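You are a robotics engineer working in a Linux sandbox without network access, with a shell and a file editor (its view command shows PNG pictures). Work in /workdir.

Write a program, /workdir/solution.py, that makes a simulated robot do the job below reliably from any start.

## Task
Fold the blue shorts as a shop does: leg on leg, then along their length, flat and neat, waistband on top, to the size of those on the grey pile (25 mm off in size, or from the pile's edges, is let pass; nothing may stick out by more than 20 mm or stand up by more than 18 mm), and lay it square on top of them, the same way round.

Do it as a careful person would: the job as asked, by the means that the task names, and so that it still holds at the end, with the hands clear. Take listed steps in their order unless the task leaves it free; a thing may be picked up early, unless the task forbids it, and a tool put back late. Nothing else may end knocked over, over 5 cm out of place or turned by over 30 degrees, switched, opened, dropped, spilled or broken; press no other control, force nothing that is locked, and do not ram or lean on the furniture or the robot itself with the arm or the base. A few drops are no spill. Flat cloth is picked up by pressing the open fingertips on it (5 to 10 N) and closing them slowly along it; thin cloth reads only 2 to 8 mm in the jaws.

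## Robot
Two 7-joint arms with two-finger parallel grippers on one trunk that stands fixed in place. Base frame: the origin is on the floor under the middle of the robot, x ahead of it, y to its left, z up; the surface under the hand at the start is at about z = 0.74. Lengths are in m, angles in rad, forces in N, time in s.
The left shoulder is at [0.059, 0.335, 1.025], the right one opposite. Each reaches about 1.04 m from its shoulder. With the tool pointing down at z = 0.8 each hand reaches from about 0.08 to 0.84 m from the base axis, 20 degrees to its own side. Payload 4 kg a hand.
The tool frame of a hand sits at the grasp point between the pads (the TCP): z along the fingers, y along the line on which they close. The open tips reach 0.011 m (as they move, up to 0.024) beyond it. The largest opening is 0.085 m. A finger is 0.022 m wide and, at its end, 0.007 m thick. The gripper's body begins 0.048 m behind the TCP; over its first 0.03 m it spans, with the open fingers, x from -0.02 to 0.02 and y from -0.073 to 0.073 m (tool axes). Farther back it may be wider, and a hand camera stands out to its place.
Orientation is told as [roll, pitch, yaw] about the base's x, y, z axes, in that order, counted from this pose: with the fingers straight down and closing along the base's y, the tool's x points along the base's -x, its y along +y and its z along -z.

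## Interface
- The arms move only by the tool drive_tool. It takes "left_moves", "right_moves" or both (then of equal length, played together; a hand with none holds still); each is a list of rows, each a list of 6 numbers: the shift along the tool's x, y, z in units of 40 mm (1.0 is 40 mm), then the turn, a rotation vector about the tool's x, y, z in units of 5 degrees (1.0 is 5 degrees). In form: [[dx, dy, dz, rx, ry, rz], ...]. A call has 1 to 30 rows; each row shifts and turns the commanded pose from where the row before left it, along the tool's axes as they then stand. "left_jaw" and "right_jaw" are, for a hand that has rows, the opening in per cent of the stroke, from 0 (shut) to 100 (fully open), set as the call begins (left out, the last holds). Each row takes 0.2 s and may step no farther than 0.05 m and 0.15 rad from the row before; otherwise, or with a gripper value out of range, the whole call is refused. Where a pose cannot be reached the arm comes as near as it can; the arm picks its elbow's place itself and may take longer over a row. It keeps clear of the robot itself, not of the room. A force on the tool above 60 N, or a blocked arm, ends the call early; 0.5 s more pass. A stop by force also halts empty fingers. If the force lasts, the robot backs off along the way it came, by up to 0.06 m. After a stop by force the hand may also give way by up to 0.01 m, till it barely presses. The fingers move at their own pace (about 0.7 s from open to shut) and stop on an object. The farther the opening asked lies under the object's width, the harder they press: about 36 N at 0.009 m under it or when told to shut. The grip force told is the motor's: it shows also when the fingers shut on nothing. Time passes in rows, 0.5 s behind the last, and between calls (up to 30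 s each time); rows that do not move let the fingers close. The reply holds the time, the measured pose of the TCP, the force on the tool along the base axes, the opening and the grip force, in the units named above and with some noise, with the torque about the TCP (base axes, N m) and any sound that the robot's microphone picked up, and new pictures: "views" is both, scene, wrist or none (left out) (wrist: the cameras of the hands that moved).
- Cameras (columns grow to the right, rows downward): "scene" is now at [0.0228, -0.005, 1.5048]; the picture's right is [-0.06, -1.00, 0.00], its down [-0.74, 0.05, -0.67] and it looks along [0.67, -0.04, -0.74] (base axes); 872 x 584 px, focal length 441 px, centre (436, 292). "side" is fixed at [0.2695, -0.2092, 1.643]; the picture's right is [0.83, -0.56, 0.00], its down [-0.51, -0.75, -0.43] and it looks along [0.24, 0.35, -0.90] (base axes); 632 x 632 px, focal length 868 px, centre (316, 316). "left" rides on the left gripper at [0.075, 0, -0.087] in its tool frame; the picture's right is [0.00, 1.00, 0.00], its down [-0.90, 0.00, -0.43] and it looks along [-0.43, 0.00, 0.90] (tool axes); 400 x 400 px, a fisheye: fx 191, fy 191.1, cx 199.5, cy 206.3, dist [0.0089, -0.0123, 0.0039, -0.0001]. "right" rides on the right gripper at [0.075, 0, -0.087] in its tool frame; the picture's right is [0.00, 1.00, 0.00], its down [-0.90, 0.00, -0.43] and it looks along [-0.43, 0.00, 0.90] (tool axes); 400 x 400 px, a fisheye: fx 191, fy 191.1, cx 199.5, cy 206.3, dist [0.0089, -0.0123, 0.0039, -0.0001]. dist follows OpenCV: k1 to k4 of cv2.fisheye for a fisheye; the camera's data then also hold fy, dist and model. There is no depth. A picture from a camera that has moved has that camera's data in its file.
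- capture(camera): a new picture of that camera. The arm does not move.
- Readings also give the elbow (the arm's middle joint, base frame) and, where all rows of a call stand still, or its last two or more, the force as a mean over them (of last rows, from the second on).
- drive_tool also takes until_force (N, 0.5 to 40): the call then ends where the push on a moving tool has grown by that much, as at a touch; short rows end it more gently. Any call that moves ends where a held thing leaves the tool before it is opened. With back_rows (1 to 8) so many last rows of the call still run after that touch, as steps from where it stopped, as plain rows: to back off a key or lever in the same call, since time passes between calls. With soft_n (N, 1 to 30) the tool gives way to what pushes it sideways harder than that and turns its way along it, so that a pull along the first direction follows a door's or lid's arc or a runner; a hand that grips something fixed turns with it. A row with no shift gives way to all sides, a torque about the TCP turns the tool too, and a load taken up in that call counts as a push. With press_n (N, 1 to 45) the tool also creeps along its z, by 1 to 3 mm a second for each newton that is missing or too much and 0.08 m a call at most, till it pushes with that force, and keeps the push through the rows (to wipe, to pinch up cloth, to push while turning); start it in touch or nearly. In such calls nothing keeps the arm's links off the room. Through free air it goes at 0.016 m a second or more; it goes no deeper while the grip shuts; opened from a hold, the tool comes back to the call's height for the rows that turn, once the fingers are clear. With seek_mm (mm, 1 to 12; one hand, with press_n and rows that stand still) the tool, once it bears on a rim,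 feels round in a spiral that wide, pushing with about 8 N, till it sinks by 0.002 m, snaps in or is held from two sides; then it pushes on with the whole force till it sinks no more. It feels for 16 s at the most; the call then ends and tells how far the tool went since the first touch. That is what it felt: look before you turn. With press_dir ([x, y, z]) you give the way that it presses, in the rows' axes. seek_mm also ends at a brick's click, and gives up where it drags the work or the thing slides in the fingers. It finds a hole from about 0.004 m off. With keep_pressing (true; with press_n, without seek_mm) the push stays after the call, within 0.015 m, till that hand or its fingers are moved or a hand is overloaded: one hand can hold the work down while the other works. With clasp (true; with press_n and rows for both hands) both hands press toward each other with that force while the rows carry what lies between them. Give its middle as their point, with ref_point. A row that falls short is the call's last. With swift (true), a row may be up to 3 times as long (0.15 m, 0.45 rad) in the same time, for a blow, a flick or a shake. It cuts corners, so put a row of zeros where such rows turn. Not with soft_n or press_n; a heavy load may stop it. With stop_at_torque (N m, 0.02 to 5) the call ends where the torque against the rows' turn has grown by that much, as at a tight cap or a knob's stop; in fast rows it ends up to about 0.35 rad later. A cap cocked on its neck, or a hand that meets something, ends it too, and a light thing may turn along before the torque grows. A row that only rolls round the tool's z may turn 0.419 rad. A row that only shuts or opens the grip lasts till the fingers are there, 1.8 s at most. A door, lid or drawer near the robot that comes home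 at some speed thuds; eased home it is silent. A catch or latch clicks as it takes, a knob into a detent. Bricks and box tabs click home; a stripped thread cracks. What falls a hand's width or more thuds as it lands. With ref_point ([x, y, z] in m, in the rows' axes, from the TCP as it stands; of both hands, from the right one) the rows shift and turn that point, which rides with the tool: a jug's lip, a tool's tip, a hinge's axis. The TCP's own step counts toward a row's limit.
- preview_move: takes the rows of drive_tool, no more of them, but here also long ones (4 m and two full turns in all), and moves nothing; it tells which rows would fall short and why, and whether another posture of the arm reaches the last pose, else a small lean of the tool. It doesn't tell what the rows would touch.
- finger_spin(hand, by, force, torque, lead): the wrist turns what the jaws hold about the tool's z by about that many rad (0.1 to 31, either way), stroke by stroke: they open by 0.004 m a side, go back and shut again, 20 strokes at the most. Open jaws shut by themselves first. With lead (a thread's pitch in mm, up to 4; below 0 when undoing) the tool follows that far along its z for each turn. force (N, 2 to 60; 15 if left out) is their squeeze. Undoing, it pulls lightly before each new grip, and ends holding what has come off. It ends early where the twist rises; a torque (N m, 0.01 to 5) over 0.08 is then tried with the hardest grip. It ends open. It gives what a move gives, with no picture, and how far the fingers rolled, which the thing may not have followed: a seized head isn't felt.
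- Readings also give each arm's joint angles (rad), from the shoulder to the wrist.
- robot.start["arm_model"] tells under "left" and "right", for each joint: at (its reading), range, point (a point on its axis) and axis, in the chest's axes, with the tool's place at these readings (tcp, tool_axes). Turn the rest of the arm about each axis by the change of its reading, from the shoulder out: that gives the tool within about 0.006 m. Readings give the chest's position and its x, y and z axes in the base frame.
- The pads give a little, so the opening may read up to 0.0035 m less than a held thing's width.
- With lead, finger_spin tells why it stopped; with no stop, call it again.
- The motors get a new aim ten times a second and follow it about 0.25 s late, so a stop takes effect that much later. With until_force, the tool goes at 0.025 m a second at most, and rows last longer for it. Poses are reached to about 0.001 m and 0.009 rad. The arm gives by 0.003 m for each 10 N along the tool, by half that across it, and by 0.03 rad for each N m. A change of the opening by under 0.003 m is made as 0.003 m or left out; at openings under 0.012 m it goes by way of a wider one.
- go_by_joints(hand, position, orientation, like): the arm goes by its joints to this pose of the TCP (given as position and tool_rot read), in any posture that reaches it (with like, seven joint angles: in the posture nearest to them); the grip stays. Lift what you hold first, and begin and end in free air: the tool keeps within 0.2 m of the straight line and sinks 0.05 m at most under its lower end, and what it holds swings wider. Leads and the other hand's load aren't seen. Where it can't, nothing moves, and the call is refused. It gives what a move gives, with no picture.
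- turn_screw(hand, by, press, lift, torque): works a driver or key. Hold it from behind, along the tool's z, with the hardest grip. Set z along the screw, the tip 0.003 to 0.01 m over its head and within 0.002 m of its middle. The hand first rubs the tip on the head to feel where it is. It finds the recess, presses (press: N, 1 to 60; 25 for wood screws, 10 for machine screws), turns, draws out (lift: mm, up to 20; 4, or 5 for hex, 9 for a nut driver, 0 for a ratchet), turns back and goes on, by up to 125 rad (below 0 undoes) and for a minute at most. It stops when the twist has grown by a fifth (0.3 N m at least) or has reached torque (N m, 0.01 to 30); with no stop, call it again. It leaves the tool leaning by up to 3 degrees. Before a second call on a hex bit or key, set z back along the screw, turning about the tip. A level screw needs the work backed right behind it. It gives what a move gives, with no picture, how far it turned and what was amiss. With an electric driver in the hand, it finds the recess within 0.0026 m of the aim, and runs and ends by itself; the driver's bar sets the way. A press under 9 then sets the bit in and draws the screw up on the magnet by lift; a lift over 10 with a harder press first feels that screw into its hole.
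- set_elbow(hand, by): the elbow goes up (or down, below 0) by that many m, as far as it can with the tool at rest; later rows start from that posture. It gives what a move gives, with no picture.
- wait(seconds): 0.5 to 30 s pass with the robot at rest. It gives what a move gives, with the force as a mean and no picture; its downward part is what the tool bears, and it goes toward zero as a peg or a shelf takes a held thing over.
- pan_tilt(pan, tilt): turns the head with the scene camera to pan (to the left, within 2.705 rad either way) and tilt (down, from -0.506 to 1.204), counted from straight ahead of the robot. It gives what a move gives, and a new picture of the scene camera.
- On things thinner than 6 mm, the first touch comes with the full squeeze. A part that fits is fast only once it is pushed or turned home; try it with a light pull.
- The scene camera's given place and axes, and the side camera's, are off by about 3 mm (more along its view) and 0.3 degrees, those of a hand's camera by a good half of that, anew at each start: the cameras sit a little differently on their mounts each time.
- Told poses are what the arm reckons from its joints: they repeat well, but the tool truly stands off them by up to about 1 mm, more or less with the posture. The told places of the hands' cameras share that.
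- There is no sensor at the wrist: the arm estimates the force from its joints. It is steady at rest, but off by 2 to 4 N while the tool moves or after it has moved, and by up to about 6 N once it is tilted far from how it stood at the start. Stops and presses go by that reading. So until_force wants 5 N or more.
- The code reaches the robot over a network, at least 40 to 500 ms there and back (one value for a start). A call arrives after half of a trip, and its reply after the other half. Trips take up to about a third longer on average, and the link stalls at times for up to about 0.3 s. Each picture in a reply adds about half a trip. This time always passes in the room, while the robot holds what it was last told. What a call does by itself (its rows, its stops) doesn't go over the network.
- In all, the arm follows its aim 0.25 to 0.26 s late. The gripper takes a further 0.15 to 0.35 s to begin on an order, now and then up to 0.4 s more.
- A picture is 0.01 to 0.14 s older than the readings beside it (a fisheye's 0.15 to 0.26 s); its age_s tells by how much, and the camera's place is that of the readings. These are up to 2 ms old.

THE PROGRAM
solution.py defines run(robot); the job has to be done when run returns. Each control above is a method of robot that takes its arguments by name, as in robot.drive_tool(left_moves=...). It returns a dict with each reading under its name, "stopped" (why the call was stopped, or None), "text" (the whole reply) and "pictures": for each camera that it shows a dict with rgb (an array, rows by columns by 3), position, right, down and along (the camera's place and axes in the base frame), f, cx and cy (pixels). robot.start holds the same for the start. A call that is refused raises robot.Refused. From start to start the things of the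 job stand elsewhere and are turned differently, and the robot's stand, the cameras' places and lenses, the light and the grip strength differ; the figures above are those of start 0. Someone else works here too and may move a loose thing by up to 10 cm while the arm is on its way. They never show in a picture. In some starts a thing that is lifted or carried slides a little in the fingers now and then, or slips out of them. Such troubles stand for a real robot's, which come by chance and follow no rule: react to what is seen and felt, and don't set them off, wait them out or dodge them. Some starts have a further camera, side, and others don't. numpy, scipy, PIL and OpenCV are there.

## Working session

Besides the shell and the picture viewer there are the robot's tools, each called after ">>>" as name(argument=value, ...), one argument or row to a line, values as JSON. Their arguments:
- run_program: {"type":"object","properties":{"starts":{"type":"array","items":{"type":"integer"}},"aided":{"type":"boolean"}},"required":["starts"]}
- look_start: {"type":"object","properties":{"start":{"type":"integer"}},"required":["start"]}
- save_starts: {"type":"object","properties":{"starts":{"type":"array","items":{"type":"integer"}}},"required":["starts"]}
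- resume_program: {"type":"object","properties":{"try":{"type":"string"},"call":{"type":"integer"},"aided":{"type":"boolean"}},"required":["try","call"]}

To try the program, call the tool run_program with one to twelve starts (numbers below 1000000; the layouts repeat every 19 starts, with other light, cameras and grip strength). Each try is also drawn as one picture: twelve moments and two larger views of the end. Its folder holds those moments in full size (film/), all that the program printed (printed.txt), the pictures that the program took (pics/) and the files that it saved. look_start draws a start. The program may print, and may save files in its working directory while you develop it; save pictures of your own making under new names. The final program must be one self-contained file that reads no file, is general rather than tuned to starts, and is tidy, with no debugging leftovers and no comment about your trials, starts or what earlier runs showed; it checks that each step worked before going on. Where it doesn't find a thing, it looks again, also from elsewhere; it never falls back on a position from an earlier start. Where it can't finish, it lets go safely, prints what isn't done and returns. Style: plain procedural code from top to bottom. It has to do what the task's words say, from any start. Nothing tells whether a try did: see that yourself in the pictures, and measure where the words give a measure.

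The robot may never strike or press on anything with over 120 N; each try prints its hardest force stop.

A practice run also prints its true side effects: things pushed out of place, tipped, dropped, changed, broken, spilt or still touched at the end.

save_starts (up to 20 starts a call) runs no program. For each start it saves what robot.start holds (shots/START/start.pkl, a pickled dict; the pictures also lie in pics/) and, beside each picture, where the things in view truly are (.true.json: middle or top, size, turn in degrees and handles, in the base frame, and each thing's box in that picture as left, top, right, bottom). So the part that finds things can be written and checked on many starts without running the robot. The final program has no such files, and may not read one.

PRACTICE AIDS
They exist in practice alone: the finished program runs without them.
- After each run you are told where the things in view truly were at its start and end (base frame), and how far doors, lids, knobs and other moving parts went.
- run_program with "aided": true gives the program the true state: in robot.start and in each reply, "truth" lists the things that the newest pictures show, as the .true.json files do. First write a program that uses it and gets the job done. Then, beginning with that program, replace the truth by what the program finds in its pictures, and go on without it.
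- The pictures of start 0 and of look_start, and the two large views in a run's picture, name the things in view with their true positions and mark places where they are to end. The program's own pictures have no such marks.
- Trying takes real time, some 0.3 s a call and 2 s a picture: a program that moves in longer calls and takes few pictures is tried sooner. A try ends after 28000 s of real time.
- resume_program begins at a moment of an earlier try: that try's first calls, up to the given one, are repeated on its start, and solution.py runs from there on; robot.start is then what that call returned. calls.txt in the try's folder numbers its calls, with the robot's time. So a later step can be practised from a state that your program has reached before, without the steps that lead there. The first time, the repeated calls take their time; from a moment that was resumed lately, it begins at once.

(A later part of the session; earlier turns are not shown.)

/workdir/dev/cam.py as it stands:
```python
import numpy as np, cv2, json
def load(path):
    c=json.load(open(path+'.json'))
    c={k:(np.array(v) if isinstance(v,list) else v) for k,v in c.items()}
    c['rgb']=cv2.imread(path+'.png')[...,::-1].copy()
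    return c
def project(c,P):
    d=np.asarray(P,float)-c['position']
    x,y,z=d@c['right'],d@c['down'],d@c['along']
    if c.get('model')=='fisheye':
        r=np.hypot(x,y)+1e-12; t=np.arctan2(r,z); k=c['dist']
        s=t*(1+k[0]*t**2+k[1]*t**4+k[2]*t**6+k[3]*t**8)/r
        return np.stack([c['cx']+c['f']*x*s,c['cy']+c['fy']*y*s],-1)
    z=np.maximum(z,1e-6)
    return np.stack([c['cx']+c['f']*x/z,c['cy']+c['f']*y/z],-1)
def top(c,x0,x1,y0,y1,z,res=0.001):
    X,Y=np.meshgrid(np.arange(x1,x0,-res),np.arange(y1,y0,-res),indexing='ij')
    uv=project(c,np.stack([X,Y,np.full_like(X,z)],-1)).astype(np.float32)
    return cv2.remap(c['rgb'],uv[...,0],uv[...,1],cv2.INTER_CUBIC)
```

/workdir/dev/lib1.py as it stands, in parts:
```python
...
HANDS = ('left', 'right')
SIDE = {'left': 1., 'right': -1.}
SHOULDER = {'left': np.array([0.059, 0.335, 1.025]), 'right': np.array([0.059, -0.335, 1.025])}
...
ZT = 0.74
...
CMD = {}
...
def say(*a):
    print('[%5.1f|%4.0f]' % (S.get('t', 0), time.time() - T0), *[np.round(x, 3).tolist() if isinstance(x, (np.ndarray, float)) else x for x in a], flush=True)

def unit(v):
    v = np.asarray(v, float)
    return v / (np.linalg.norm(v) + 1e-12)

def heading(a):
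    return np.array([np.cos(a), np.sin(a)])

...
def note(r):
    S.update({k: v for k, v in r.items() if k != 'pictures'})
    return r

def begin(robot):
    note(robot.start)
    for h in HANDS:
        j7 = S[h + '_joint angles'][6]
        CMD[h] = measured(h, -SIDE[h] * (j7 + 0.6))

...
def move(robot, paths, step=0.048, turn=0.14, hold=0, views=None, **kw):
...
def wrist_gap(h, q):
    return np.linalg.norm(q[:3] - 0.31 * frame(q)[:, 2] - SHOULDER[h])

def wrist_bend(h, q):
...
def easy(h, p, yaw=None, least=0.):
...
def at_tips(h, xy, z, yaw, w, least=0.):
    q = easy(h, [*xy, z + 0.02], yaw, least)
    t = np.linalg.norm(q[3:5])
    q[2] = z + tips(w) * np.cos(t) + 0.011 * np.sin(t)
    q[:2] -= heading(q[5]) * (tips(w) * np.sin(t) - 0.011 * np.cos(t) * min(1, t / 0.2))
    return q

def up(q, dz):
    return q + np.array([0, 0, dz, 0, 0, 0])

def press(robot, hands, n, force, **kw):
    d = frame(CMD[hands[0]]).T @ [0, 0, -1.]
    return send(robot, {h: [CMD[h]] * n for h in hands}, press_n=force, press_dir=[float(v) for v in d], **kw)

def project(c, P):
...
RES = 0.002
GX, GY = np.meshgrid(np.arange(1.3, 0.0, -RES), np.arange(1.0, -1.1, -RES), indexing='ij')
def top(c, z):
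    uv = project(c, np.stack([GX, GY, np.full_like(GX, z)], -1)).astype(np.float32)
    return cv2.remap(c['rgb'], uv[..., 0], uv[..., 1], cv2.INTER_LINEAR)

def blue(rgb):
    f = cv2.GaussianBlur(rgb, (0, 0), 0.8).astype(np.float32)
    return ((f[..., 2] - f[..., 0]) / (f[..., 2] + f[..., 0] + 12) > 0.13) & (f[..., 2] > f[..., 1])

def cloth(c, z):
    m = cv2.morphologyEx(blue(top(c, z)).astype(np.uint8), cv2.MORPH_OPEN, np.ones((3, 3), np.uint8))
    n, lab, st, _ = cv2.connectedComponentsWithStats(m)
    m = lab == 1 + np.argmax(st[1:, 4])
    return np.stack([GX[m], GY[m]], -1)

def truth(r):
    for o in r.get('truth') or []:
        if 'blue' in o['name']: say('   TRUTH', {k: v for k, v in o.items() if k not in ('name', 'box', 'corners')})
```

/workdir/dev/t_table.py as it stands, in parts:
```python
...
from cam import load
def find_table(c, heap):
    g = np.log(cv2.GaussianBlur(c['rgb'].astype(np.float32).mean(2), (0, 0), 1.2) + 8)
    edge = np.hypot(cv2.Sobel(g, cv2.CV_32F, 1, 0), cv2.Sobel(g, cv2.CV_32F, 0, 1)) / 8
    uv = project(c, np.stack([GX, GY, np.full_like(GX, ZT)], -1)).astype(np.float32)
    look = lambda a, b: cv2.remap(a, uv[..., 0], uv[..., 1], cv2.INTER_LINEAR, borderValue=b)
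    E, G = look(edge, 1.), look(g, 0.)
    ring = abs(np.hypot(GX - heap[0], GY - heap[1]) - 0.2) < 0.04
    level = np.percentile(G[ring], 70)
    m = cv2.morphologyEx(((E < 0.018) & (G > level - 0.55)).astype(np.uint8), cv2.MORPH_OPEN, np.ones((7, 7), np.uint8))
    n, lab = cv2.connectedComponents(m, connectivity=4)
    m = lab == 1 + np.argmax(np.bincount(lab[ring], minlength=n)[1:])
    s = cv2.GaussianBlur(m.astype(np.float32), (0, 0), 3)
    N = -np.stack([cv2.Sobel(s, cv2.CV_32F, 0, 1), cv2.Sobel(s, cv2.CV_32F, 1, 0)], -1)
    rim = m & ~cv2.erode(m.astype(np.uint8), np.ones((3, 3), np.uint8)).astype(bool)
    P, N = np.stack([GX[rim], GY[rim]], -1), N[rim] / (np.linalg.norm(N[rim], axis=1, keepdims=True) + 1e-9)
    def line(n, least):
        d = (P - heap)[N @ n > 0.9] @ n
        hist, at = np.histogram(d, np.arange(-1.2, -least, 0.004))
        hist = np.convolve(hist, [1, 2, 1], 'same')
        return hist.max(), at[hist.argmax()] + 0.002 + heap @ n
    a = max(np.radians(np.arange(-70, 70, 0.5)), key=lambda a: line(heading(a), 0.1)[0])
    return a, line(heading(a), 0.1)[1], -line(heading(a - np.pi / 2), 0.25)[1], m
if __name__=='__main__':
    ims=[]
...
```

View /workdir/dev/v.png

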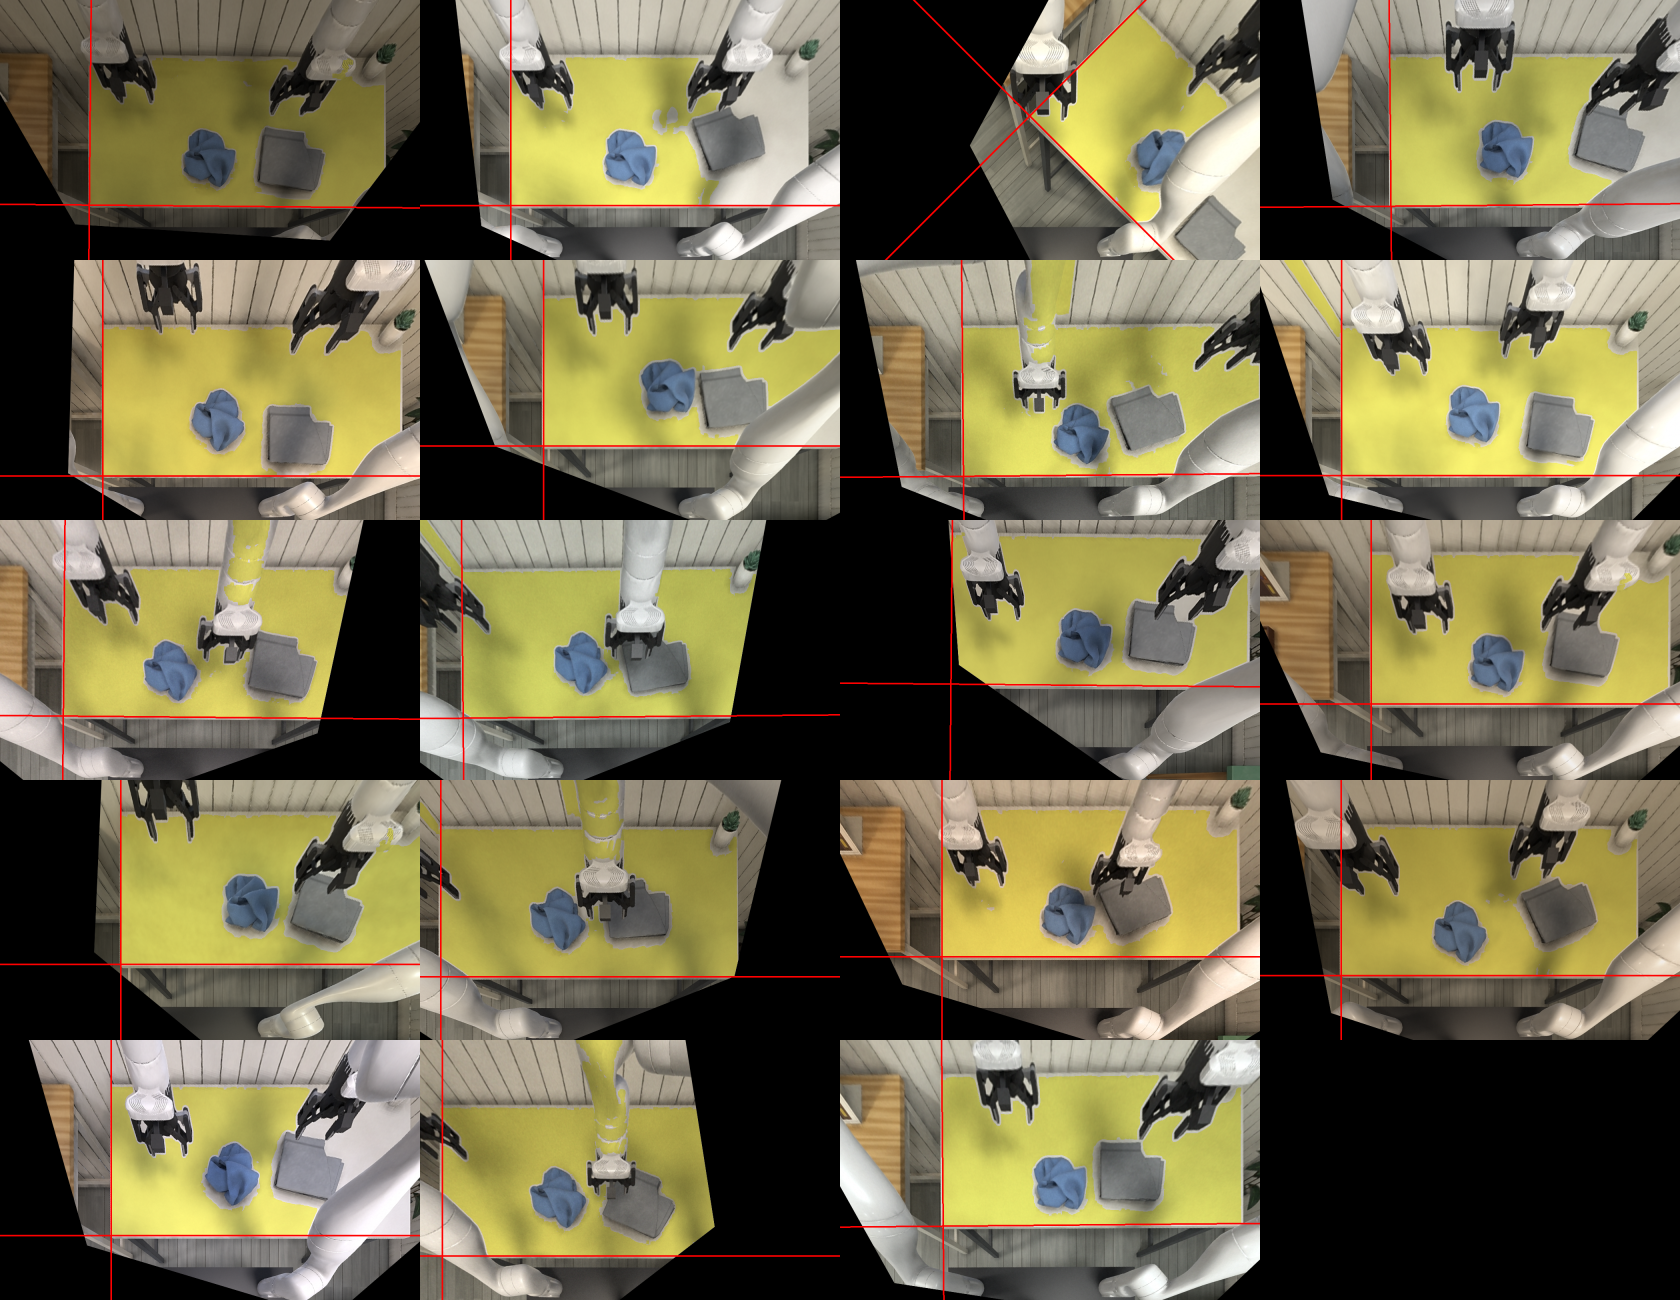

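```bash
cd /workdir; python3 - <<'E'
s=open('dev/t_table.py').read()
ft=s[s.index('def find_table'):s.index("if __name__")]
open('dev/lib2.py','w').write(ft+'''
W = {}
def spot(u, v, z=None):
    p = u * heading(W['a']) + v * heading(W['a'] + np.pi / 2)
    return p if z is None else np.array([*p, z])

def uv(p):
    p = np.asarray(p)[..., :2]
    return np.stack([p @ heading(W['a']), p @ heading(W['a'] + np.pi / 2)], -1)

def airy(h, p, yaw, lean=(0., 0.)):
    out = unit(np.array(p[:2]) - SHOULDER[h][:2])
    for t in sorted(np.arange(-0.9, 1.75, 0.03), key=abs):
        q = np.array([*p, *(t * out + lean), yaw])
        if 0.28 < wrist_gap(h, q) < 0.69 and wrist_bend(h, q) < 1.85: return q
    say('NO AIR POSE', h, np.array(p))
    return np.array([*p, *(1.2 * out), yaw])

def rough_pile(c, table):
    inside = (uv(np.stack([GX, GY], -1))[..., 0] > W['near'] + 0.01) & (uv(np.stack([GX, GY], -1))[..., 0] < W['near'] + 0.6)
    im = top(c, ZT + 0.02)
    g = im.astype(np.float32).mean(2)
    m = inside & ~table & (g < 0.72 * np.median(g[table])) & (g > 0.2 * np.median(g[table])) & ~blue(im) & (uv(np.stack([GX, GY], -1))[..., 1] < W['left'] - 0.3)
    m = cv2.morphologyEx(m.astype(np.uint8), cv2.MORPH_OPEN, np.ones((35, 35), np.uint8))
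    n, lab, st, _ = cv2.connectedComponentsWithStats(m)
    k = 1 + np.argmin(abs(st[1:, 4] * RES ** 2 - 0.07))
    return np.stack([GX[lab == k], GY[lab == k]], -1)

def hang_length(c, h):
    m = blue(c['rgb']).astype(np.uint8)
    n, lab, st, _ = cv2.connectedComponentsWithStats(m)
    p = CMD[h][:3]
    zs = np.arange(p[2], ZT - 0.1, -0.005)
    line = project(c, np.stack([np.full_like(zs, p[0]), np.full_like(zs, p[1]), zs], -1))
    dist = lambda k: np.min(np.linalg.norm(np.argwhere(lab == k)[::10, None, ::-1] - line[None], axis=2))
    ks = [k for k in range(1, n) if st[k, 4] > 200 and dist(k) < 25]
    if not ks: return 0.
    pix = np.argwhere(np.isin(lab, ks))[:, ::-1]
    ray = c['along'] + np.outer((pix[:, 0] - c['cx']) / c['f'], c['right']) + np.outer((pix[:, 1] - c['cy']) / c['f'], c['down'])
    r = np.linalg.norm(p[:2] - c['position'][:2])
    z = c['position'][2] + ray[:, 2] * r / np.linalg.norm(ray[:, :2], axis=1)
    return p[2] - np.percentile(z, 0.2)
''')
E
cat > dev/e3.py <<'E'
OTHER = {'left': 'right', 'right': 'left'}
def park(h):
    return easy(h, [0.40, SIDE[h] * 0.62, 1.05], 0.)

def pinch(robot, h, xy, yaw, w, z=0.005, force=7):
    q = at_tips(h, xy, ZT + z, yaw, w)
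    move(robot, {h: [up(q, 0.05), q]}, **{h + '_jaw': min(100, w / 0.00085)})
    press(robot, [h], 2, force)
    r = press(robot, [h], 1, force, views='wrist', **{h + '_jaw': 0})
    return r[h + '_gripper_width']

def trail(robot, h, yaw):
    o = OTHER[h]
    u = W['near'] + 0.23
    p0 = CMD[h][:3]
    hi = spot(u, W['mid'] - SIDE[h] * 0.22, 1.47 if W.get('long') else 1.27)
    ss = np.linspace(0.15, 1, 7)
    a = [CMD[h]] + [airy(h, p0 + (hi - p0) * [s * s, s * s, s], CMD[h][5]) for s in ss]
    side = airy(o, spot(u - 0.03, W['mid'] - SIDE[h] * 0.6, 0.98), yaw)
    b = [up(CMD[o], 0.05)] + [CMD[o] + (side - CMD[o]) * [s, s, min(1, 3 * s), s, s, s] for s in ss]
    r = move(robot, {h: a, o: b}, hold=1, views='both', **{o + '_jaw': 70}); truth(r)
    L = float(np.clip(hang_length(r['pictures']['scene'], h), 0.25, 0.7))
    say('hangs', L)
    v0, v1 = W['mid'] - SIDE[h] * (L / 2 + 0.03), W['mid'] + SIDE[h] * L / 2
    ss = np.linspace(0, 1, 9)
    a = [airy(h, spot(u, v0 + (v1 - v0) * s, ZT + 0.09 + (L - 0.09) * (1 - s) ** 1.3), CMD[h][5]) for s in ss]
    over = airy(o, spot(u - 0.02, v0 - SIDE[h] * 0.02, 0.93), yaw)
    b = [side + (over - side) * s for s in ss]
    r = move(robot, {h: a, o: b}, views='both'); truth(r)
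    P = cloth(r['pictures'][o], ZT + 0.008)
    d = (CMD[h][:2] - P) @ heading(W['a'] + SIDE[h] * np.pi / 2)
    d = np.linalg.norm(P - CMD[h][:2], axis=1) * (d > 0)
    far = P[d > d.max() - 0.006].mean(0)
    near = P[np.linalg.norm(P - far, axis=1) < 0.06].mean(0)
    say('tip', far, d.max())
    W['long'] = True
    return far, unit(near - far), d.max()

def run(robot):
    begin(robot)
    var = {441: 0, 353: 1, 361: 2, 387: 3, 393: 4, 414: 5, 436: 6, 351: 7, 429: 0, 339: 1, 357: 2, 346: 3}.get(int(round(robot.start['pictures']['scene']['f'])), 0)
    across, first = var % 2, var // 2
    r = move(robot, {h: park(h) for h in HANDS})
    r = note(robot.pan_tilt(pan=0., tilt=0.8))
    c = r['pictures']['scene']
    P = cloth(c, ZT + 0.03)
    m = P.mean(0)
    W['a'], W['near'], W['left'], table = find_table(c, m)
    try: W['pile'] = uv(rough_pile(c, table))[:, 1].max()
    except Exception: W['pile'] = W['left'] - 0.8
    W['mid'] = min((W['pile'] + W['left']) / 2, max(0.1, W['pile'] + 0.36))
    say('heap', m, var, W)
    h = 'left' if m[1] > -0.1 else 'right'
    if first == 0: pinch(robot, h, m, None, 0.05, 0.06, 3)
    else:
        d = heading([0, np.pi / 2, np.pi, -np.pi / 2][first])
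        Q = cloth(c, ZT + 0.02)
        e = Q[Q @ d > (Q @ d).max() - 0.01].mean(0)
        pinch(robot, h, e - d * 0.025, None, 0.06, 0.015, 5)
    for i in range(4):
        o = OTHER[h]
        yaw = W['a'] - SIDE[o] * np.pi / 2 * across
        far, inw, L = trail(robot, h, yaw)
        if pinch(robot, o, far + inw * 0.022, yaw, 0.06) < 0.001:
            say('MISSED'); return
        if i >= 1 and L > 0.55: break
        h = o
    L = np.linalg.norm(CMD['left'][:3] - CMD['right'][:3])
    say('length', L)
    def pair(u, z):
        return {h: airy(h, spot(u, W['mid'] + SIDE[h] * L / 2, z), CMD[h][5]) for h in HANDS}
    def seq(ps):
        return {h: [p[h] for p in ps] for h in HANDS}
    n = W['near']
    r = move(robot, seq([pair(n + 0.25, 1.0), pair(n + 0.35, 1.22), pair(min(0.9, n + 0.55), 1.22)]), views='scene'); truth(r)
    u0 = min(0.9, n + 0.55)
    ps = [pair(u0 + (n + 0.08 - u0) * s, 0.79 + 0.40 * (1 - s) ** 1.5) for s in np.linspace(0, 1, 10)]
    r = move(robot, seq(ps))
    r = move(robot, {h: [CMD[h], up(CMD[h], 0.1), park(h)] for h in HANDS}, views='both', left_jaw=70, right_jaw=70); truth(r)
    robot.capture(camera='side')
    r = move(robot, {'left': easy('left', spot(n + 0.25, W['mid'], 1.1), 0.)}, views='wrist'); truth(r)
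E
cat dev/lib1.py dev/lib2.py dev/e3.py > solution.py
python3 - <<'E'
exec(open('/workdir/solution.py').read())
import sys; sys.path.insert(0,'dev')
from cam import load
for s in range(19):
    c=load(f'shots/{s}/pics/000_scene'); m=cloth(c,ZT+.03).mean(0)
    W['a'], W['near'], W['left'], table = find_table(c, m)
    try: P=rough_pile(c,table); print(s,P.mean(0).round(3),uv(P)[:,1].max().round(2),len(P)*4e-6, round(W['left'],2))
    except Exception as e: print(s,e)
CMD['left']=np.array([.52,-.014,1.156,0,0,0]); print(hang_length(load('runs/002_start0/pics/010_scene'),'left'))
E
```

```text
0 [ 0.47  -0.457] -0.33 0.06044 0.56
1 [ 0.58  -0.526] -0.36 0.079316 0.55
2 attempt to get argmin of an empty sequence
3 attempt to get argmin of an empty sequence
4 [ 0.408 -0.446] -0.33 0.0667 0.49
5 [ 0.714 -1.045] -0.98 0.014431999999999999 0.38
6 [ 0.578 -0.513] -0.45 0.011788 0.38
7 [ 0.463 -0.425] -0.32 0.055672 0.59
8 [ 0.55  -0.363] -0.23 0.068608 0.69
9 [ 0.563 -0.171] -0.0 0.06486 0.78
10 [ 0.737 -0.534] -0.43 0.041336 0.45
11 [ 0.63  -0.559] -0.43 0.065844 0.44
12 [ 0.617 -0.598] -0.45 0.07173199999999999 0.4
13 [ 0.599 -0.088] 0.1 0.056735999999999995 0.9
14 [ 0.647 -0.459] -0.3 0.065316 0.49
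15 [ 0.624 -0.481] -0.3 0.076484 0.59
16 [ 0.717 -0.983] -0.84 0.035108 0.45
17 [ 0.464 -0.06 ] 0.07 0.052871999999999995 0.89
18 [ 0.614 -0.431] -0.27 0.084896 0.48
0.3263360561571542
```

```bash
cd /workdir; sed -i "s/    W\['mid'\] = min(/    W['pile'] = np.clip(W['pile'], W['left'] - 0.9, W['left'] - 0.78)\n    W['mid'] = min(/" dev/e3.py; cat dev/lib1.py dev/lib2.py dev/e3.py > solution.py; python3 -m py_compile solution.py
```

```text
(no output)
```

>>> run_program(
  starts=[0,1,4,7,15,8,16,6,9,18,5,3],
  aided=true,
)

```text
start 0: the program ran to its end; ended at 66 s after 20 calls; force stops 0; side effects: none; picture: runs/004_start0/film.png
truly, at the start (base frame, m): blue shorts middle [0.492, -0.053, 0.769], its own corners (two of the hem, then the upper outer ends) [[0.429, 0.019, 0.748], [0.402, -0.095, 0.741], [0.562, -0.084, 0.742], [0.478, 0.045, 0.745]], the middle of its top edge [0.581, 0.02, 0.742], 20% lying open; folded grey shorts middle [0.49, -0.463, 0.764], turned -97.0 degrees; folded grey shorts middle [0.483, -0.467, 0.748], turned -100.0 degrees
truly, at the end (base frame, m): blue shorts middle [0.497, 0.103, 0.749], its own corners (two of the hem, then the upper outer ends) [[0.3, 0.423, 0.746], [0.323, -0.219, 0.743], [0.662, 0.01, 0.742], [0.716, 0.236, 0.754]], the middle of its top edge [0.651, 0.102, 0.741], 72% lying open; folded grey shorts middle [0.49, -0.463, 0.764], turned -97.0 degrees; folded grey shorts middle [0.483, -0.467, 0.748], turned -100.0 degrees
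9 {'left_jaw': 70, 'views': 'both'}  ('r', [0.5065, 0.3142, 1.4639], [-2.8, -1.5, -3.2], 0.0032) ('l', [0.4766, 0.6954, 0.9776], [-0.7, -0.2, -0.5], 0.0592)
[ 38.8| 331]    TRUTH {'centre': [0.52, 0.341, 1.096], 'top_z': 1.474, 'own_corners': [[0.456, 0.44, 0.818], [0.514, 0.334, 1.441], [0.486, 0.245, 1.065], [0.56, 0.343, 0.85]], 'lies_open': 0.14, 'neck': [0.55, 0.265, 0.952]}
[ 38.8| 331] hangs 0.573
[ 44.7| 380]   drive 21 {'views': 'both'}  ('r', [0.4998, -0.1933, 0.8266], [0.1, -0.2, 0.2], 0.0032) ('l', [0.4836, 0.4324, 0.9285], [-0.8, 0.2, -0.5], 0.0592)
[ 44.7| 380]    TRUTH {'centre': [0.516, 0.156, 0.756], 'top_z': 0.824, 'own_corners': [[0.452, 0.43, 0.742], [0.484, -0.202, 0.79], [0.503, 0.182, 0.742], [0.569, 0.398, 0.759]], 'lies_open': 0.48, 'neck': [0.594, 0.291, 0.742]}
[ 44.7| 380] tip [0.452, 0.427] 0.623
[ 46.4| 395]   drive 4 {'left_jaw': 70.58823529411765}  ('l', [0.4544, 0.4053, 0.7621], [-0.7, 1.3, 1.0], 0.0596)
[ 47.5| 403]   drive 2 {'press_n': 7}  ('l', [0.4547, 0.4049, 0.7607], [-2.5, 1.1, 6.5], 0.0601)
[ 50.5| 428]   drive 1 {'press_n': 7, 'views': 'wrist', 'left_jaw': 0}  ('l', [0.4556, 0.4051, 0.7664], [-1.7, -0.4, 7.5], 0.0041)
[ 50.5| 428] length 0.601
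[ 54.2| 469]   drive 15 {'views': 'scene'}  ('l', [0.8241, 0.3914, 1.2165], [-1.7, -4.2, -2.2], 0.0036) ('r', [0.8226, -0.206, 1.2162], [-1.0, 0.5, -2.9], 0.0032)
[ 54.2| 469]    TRUTH {'centre': [0.875, 0.099, 1.027], 'top_z': 1.233, 'own_corners': [[0.826, 0.393, 1.198], [0.837, -0.21, 1.179], [0.924, -0.056, 0.828], [0.945, 0.266, 0.832]], 'lies_open': 0.25, 'neck': [0.891, 0.104, 0.813]}
[ 58.7| 508]   drive 15 {}  ('l', [0.3534, 0.3974, 0.7861], [-1.3, -1.9, 0.5], 0.0041) ('r', [0.3501, -0.2068, 0.7869], [-0.1, 0.6, 1.6], 0.0032)
[ 62.5| 526]   drive 12 {'left_jaw': 70, 'right_jaw': 70, 'views': 'both'}  ('l', [0.3997, 0.6186, 1.0467], [-0.2, 0.2, -1.7], 0.0601) ('r', [0.4044, -0.6218, 1.048], [1.1, -0.6, 0.5], 0.0601)
[ 62.5| 526]    TRUTH {'centre': [0.497, 0.103, 0.749], 'top_z': 0.796, 'own_corners': [[0.3, 0.423, 0.746], [0.323, -0.219, 0.743], [0.662, 0.01, 0.742], [0.716, 0.236, 0.754]], 'lies_open': 0.72, 'neck': [0.651, 0.102, 0.741]}
[ 66.1| 531]   drive 12 {'views': 'wrist'}  ('l', [0.5211, 0.0941, 1.0955], [-1.3, 0.8, -2.1], 0.0601)
[ 66.1| 531]    TRUTH {'centre': [0.497, 0.103, 0.749], 'top_z': 0.796, 'own_corners': [[0.3, 0.423, 0.746], [0.323, -0.219, 0.743], [0.662, 0.01, 0.742], [0.716, 0.236, 0.754]], 'lies_open': 0.72, 'neck': [0.651, 0.102, 0.741]}

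start 1: the program ran to its end; ended at 44 s after 15 calls; force stops 0; side effects: sleep shorts is still touched; picture: runs/004_start1/film.png
truly, at the start (base frame, m): blue shorts middle [0.49, -0.052, 0.769], its own corners (two of the hem, then the upper outer ends) [[0.419, 0.011, 0.748], [0.407, -0.106, 0.741], [0.564, -0.074, 0.742], [0.463, 0.043, 0.745]], the middle of its top edge [0.569, 0.032, 0.742], 20% lying open; folded grey shorts middle [0.601, -0.548, 0.764], turned -71.0 degrees; folded grey shorts middle [0.593, -0.55, 0.748], turned -73.0 degrees
truly, at the end (base frame, m): blue shorts middle [0.503, 0.349, 1.097], its own corners (two of the hem, then the upper outer ends) [[0.409, 0.35, 0.814], [0.503, 0.385, 1.433], [0.495, 0.282, 1.061], [0.537, 0.357, 0.84]], the middle of its top edge [0.602, 0.298, 0.976], 11% lying open
: 1.256, 'own_corners': [[0.439, -0.123, 0.884], [0.514, -0.245, 0.985], [0.562, -0.169, 0.961], [0.527, -0.117, 0.895]], 'lies_open': 0.12, 'neck': [0.528, -0.034, 0.986]}
[ 20.0| 131] hangs 0.468
[ 24.1| 175]   drive 15 {'views': 'both'}  ('l', [0.5028, 0.3279, 0.8293], [0.1, 0.2, 0.0], 0.0032) ('r', [0.4818, -0.1886, 0.9289], [0.3, -0.2, -0.5], 0.0592)
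[ 24.1| 175]    TRUTH {'centre': [0.504, 0.2, 0.768], 'top_z': 0.819, 'own_corners': [[0.411, 0.094, 0.742], [0.522, 0.053, 0.757], [0.564, 0.161, 0.741], [0.466, 0.133, 0.742]], 'lies_open': 0.22, 'neck': [0.487, 0.249, 0.741]}
[ 24.1| 175] tip [0.524, 0.063] 0.27
[ 27.0| 203]   drive 8 {'right_jaw': 70.58823529411765}  ('r', [0.5295, 0.084, 0.763], [-0.7, 1.4, 3.8], 0.0596)
[ 28.1| 213]   drive 2 {'press_n': 7}  ('r', [0.5298, 0.0839, 0.7622], [-1.1, 0.9, 5.2], 0.0596)
[ 31.4| 249]   drive 1 {'press_n': 7, 'views': 'wrist', 'right_jaw': 0}  ('r', [0.5317, 0.0843, 0.7666], [-0.4, 1.8, 7.5], 0.0041)
[ 35.9| 303]   drive 18 {'left_jaw': 70, 'views': 'both'}  ('r', [0.5011, 0.3162, 1.4662], [2.7, 0.0, 1.3], 0.0041) ('l', [0.4732, 0.6944, 0.9796], [-0.4, -0.7, -0.8], 0.0596)
[ 35.9| 303]    TRUTH {'centre': [0.491, 0.361, 1.105], 'top_z': 1.48, 'own_corners': [[0.399, 0.315, 0.822], [0.505, 0.322, 1.446], [0.556, 0.311, 1.054], [0.471, 0.427, 0.854]], 'lies_open': 0.13, 'neck': [0.533, 0.434, 0.974]}
[ 35.9| 303] hangs 0.7
[ 35.9| 303] NO AIR POSE right [0.502, 0.475, 1.44]
[ 38.0| 323]   drive 24 {'views': 'both'}  ('r', [0.5004, 0.3798, 1.4525], [2.4, 0.7, 0.9], 0.0041) ('l', [0.4733, 0.6942, 0.9799], [-0.4, -0.6, -0.5], 0.0596)
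[ 38.0| 323]      ! right hand out of reach, approached as far as the arm can: row 2 (row 2: joint 4 at its end (1 is at the shoulder); short by 0.03 m and 0.052 rad)
[ 38.0| 323]    TRUTH {'centre': [0.506, 0.423, 1.089], 'top_z': 1.465, 'own_corners': [[0.441, 0.365, 0.802], [0.503, 0.385, 1.432], [0.572, 0.393, 1.039], [0.508, 0.476, 0.838]], 'lies_open': 0.11, 'neck': [0.542, 0.513, 0.961]}
[ 38.0| 323] tip [0.642, 0.384] 0.146
[ 41.0| 346]   drive 9 {'left_jaw': 70.58823529411765}  ('l', [0.6217, 0.39, 0.7637], [1.1, -0.7, 1.3], 0.0596)
[ 42.2| 356]   drive 2 {'press_n': 7}  ('l', [0.6211, 0.3901, 0.7594], [-0.8, -0.1, 4.7], 0.0601)
[ 44.2| 371]   drive 1 {'press_n': 7, 'views': 'wrist', 'left_jaw': 0} stopped in row 1 (left hand): the held thing left the tool; the commanded pose is now the measured one ('l', [0.622, 0.3901, 0.7644], [-0.8, 0.3, 5.4], 0.0)
[ 44.2| 371] MISSED

start 4: the program ran to its end; ended at 70 s after 20 calls; force stops 0; side effects: none; picture: runs/004_start4/film.png
truly, at the start (base frame, m): blue shorts middle [0.48, -0.085, 0.769], its own corners (two of the hem, then the upper outer ends) [[0.454, 0.006, 0.748], [0.381, -0.085, 0.741], [0.53, -0.144, 0.742], [0.509, 0.009, 0.745]], the middle of its top edge [0.592, -0.058, 0.742], 20% lying open; folded grey shorts middle [0.409, -0.483, 0.764], turned -91.0 degrees; folded grey shorts middle [0.401, -0.494, 0.748], turned -94.0 degrees
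truly, at the end (base frame, m): blue shorts middle [0.433, 0.08, 0.749], its own corners (two of the hem, then the upper outer ends) [[0.251, 0.418, 0.743], [0.259, -0.228, 0.741], [0.623, -0.072, 0.773], [0.656, 0.231, 0.748]], the middle of its top edge [0.631, 0.055, 0.745], 71% lying open; folded grey shorts middle [0.409, -0.483, 0.764], turned -91.0 degrees; folded grey shorts middle [0.401, -0.494, 0.748], turned -94.0 degrees
1 {'left_jaw': 70, 'views': 'both'}  ('r', [0.4514, 0.2965, 1.4651], [-0.2, -0.7, -2.4], 0.0027) ('l', [0.4199, 0.6783, 0.9798], [0.8, -0.7, -0.5], 0.0595)
[ 36.7| 317]    TRUTH {'centre': [0.487, 0.294, 1.096], 'top_z': 1.476, 'own_corners': [[0.534, 0.284, 0.811], [0.455, 0.326, 1.444], [0.524, 0.292, 1.054], [0.45, 0.248, 0.843]], 'lies_open': 0.1, 'neck': [0.524, 0.212, 0.966]}
[ 36.7| 317] hangs 0.641
[ 43.2| 374]   drive 23 {'views': 'both'}  ('r', [0.452, -0.2448, 0.827], [-0.1, -0.5, -0.4], 0.0024) ('l', [0.4304, 0.4508, 0.9286], [2.4, 0.4, 0.4], 0.0595)
[ 43.2| 374]    TRUTH {'centre': [0.448, 0.102, 0.754], 'top_z': 0.825, 'own_corners': [[0.491, 0.408, 0.749], [0.435, -0.247, 0.794], [0.589, 0.082, 0.747], [0.385, 0.34, 0.745]], 'lies_open': 0.45, 'neck': [0.476, 0.197, 0.741]}
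[ 43.2| 374] tip [0.5, 0.397] 0.645
[ 45.3| 394]   drive 5 {'left_jaw': 70.58823529411765}  ('l', [0.4952, 0.3778, 0.7618], [0.1, -1.4, 1.4], 0.0598)
[ 46.5| 402]   drive 2 {'press_n': 7}  ('l', [0.4952, 0.3782, 0.7611], [-0.3, -0.4, 5.1], 0.0598)
[ 52.2| 456]   drive 1 {'press_n': 7, 'views': 'wrist', 'left_jaw': 0}  ('l', [0.4965, 0.3771, 0.7663], [-0.3, -3.6, 8.2], 0.0031)
[ 52.2| 456] length 0.625
[ 56.2| 497]   drive 15 {'views': 'scene'}  ('l', [0.7722, 0.3891, 1.2157], [0.0, -3.3, 0.1], 0.0031) ('r', [0.7705, -0.2339, 1.2176], [-1.5, -0.9, 0.2], 0.0024)
[ 56.2| 497]    TRUTH {'centre': [0.815, 0.077, 1.032], 'top_z': 1.231, 'own_corners': [[0.779, 0.391, 1.202], [0.777, -0.233, 1.182], [0.866, -0.068, 0.831], [0.89, 0.237, 0.826]], 'lies_open': 0.27, 'neck': [0.855, 0.068, 0.831]}
[ 60.8| 534]   drive 15 {}  ('l', [0.3018, 0.391, 0.7867], [1.1, -2.7, 0.2], 0.0031) ('r', [0.3021, -0.2375, 0.7861], [0.4, 1.2, 0.1], 0.0024)
[ 64.8| 555]   drive 12 {'left_jaw': 70, 'right_jaw': 70, 'views': 'both'}  ('l', [0.3991, 0.6194, 1.0478], [1.2, -2.0, 0.7], 0.0598) ('r', [0.3995, -0.6223, 1.0474], [0.6, 0.0, 1.2], 0.0598)
[ 64.8| 555]    TRUTH {'centre': [0.433, 0.08, 0.749], 'top_z': 0.797, 'own_corners': [[0.251, 0.418, 0.743], [0.259, -0.228, 0.741], [0.623, -0.072, 0.773], [0.656, 0.231, 0.748]], 'lies_open': 0.71, 'neck': [0.631, 0.055, 0.745]}
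[ 69.4| 561]   drive 12 {'views': 'wrist'}  ('l', [0.474, 0.0786, 1.0952], [-0.2, -2.6, 0.7], 0.0598)
[ 69.4| 561]    TRUTH {'centre': [0.433, 0.08, 0.749], 'top_z': 0.797, 'own_corners': [[0.251, 0.418, 0.743], [0.259, -0.228, 0.741], [0.623, -0.072, 0.773], [0.656, 0.231, 0.748]], 'lies_open': 0.71, 'neck': [0.631, 0.055, 0.745]}

start 7: the program ran to its end; ended at 70 s after 20 calls; force stops 0; side effects: none; picture: runs/004_start7/film.png
truly, at the start (base frame, m): blue shorts middle [0.508, -0.066, 0.769], its own corners (two of the hem, then the upper outer ends) [[0.438, -0.002, 0.748], [0.424, -0.119, 0.741], [0.581, -0.089, 0.742], [0.483, 0.029, 0.745]], the middle of its top edge [0.589, 0.017, 0.742], 20% lying open; folded grey shorts middle [0.455, -0.498, 0.764], turned -98.0 degrees; folded grey shorts middle [0.448, -0.501, 0.748], turned -101.0 degrees
truly, at the end (base frame, m): blue shorts middle [0.392, 0.178, 0.748], its own corners (two of the hem, then the upper outer ends) [[0.648, 0.259, 0.741], [0.291, -0.186, 0.742], [0.486, 0.206, 0.774], [0.261, 0.45, 0.768]], the middle of its top edge [0.384, 0.334, 0.745], 60% lying open; folded grey shorts middle [0.455, -0.498, 0.764], turned -98.0 degrees; folded grey shorts middle [0.448, -0.501, 0.748], turned -101.0 degrees
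left_jaw': 70, 'views': 'both'}  ('r', [0.4564, 0.318, 1.4668], [-0.5, 1.2, -2.9], 0.0048) ('l', [0.4221, 0.7006, 0.9801], [-1.5, -1.5, 0.5], 0.0599)
[ 39.9| 364]    TRUTH {'centre': [0.471, 0.368, 1.086], 'top_z': 1.477, 'own_corners': [[0.401, 0.405, 0.802], [0.471, 0.334, 1.452], [0.493, 0.286, 1.033], [0.498, 0.403, 0.836]], 'lies_open': 0.12, 'neck': [0.535, 0.378, 0.937]}
[ 39.9| 364] hangs 0.627
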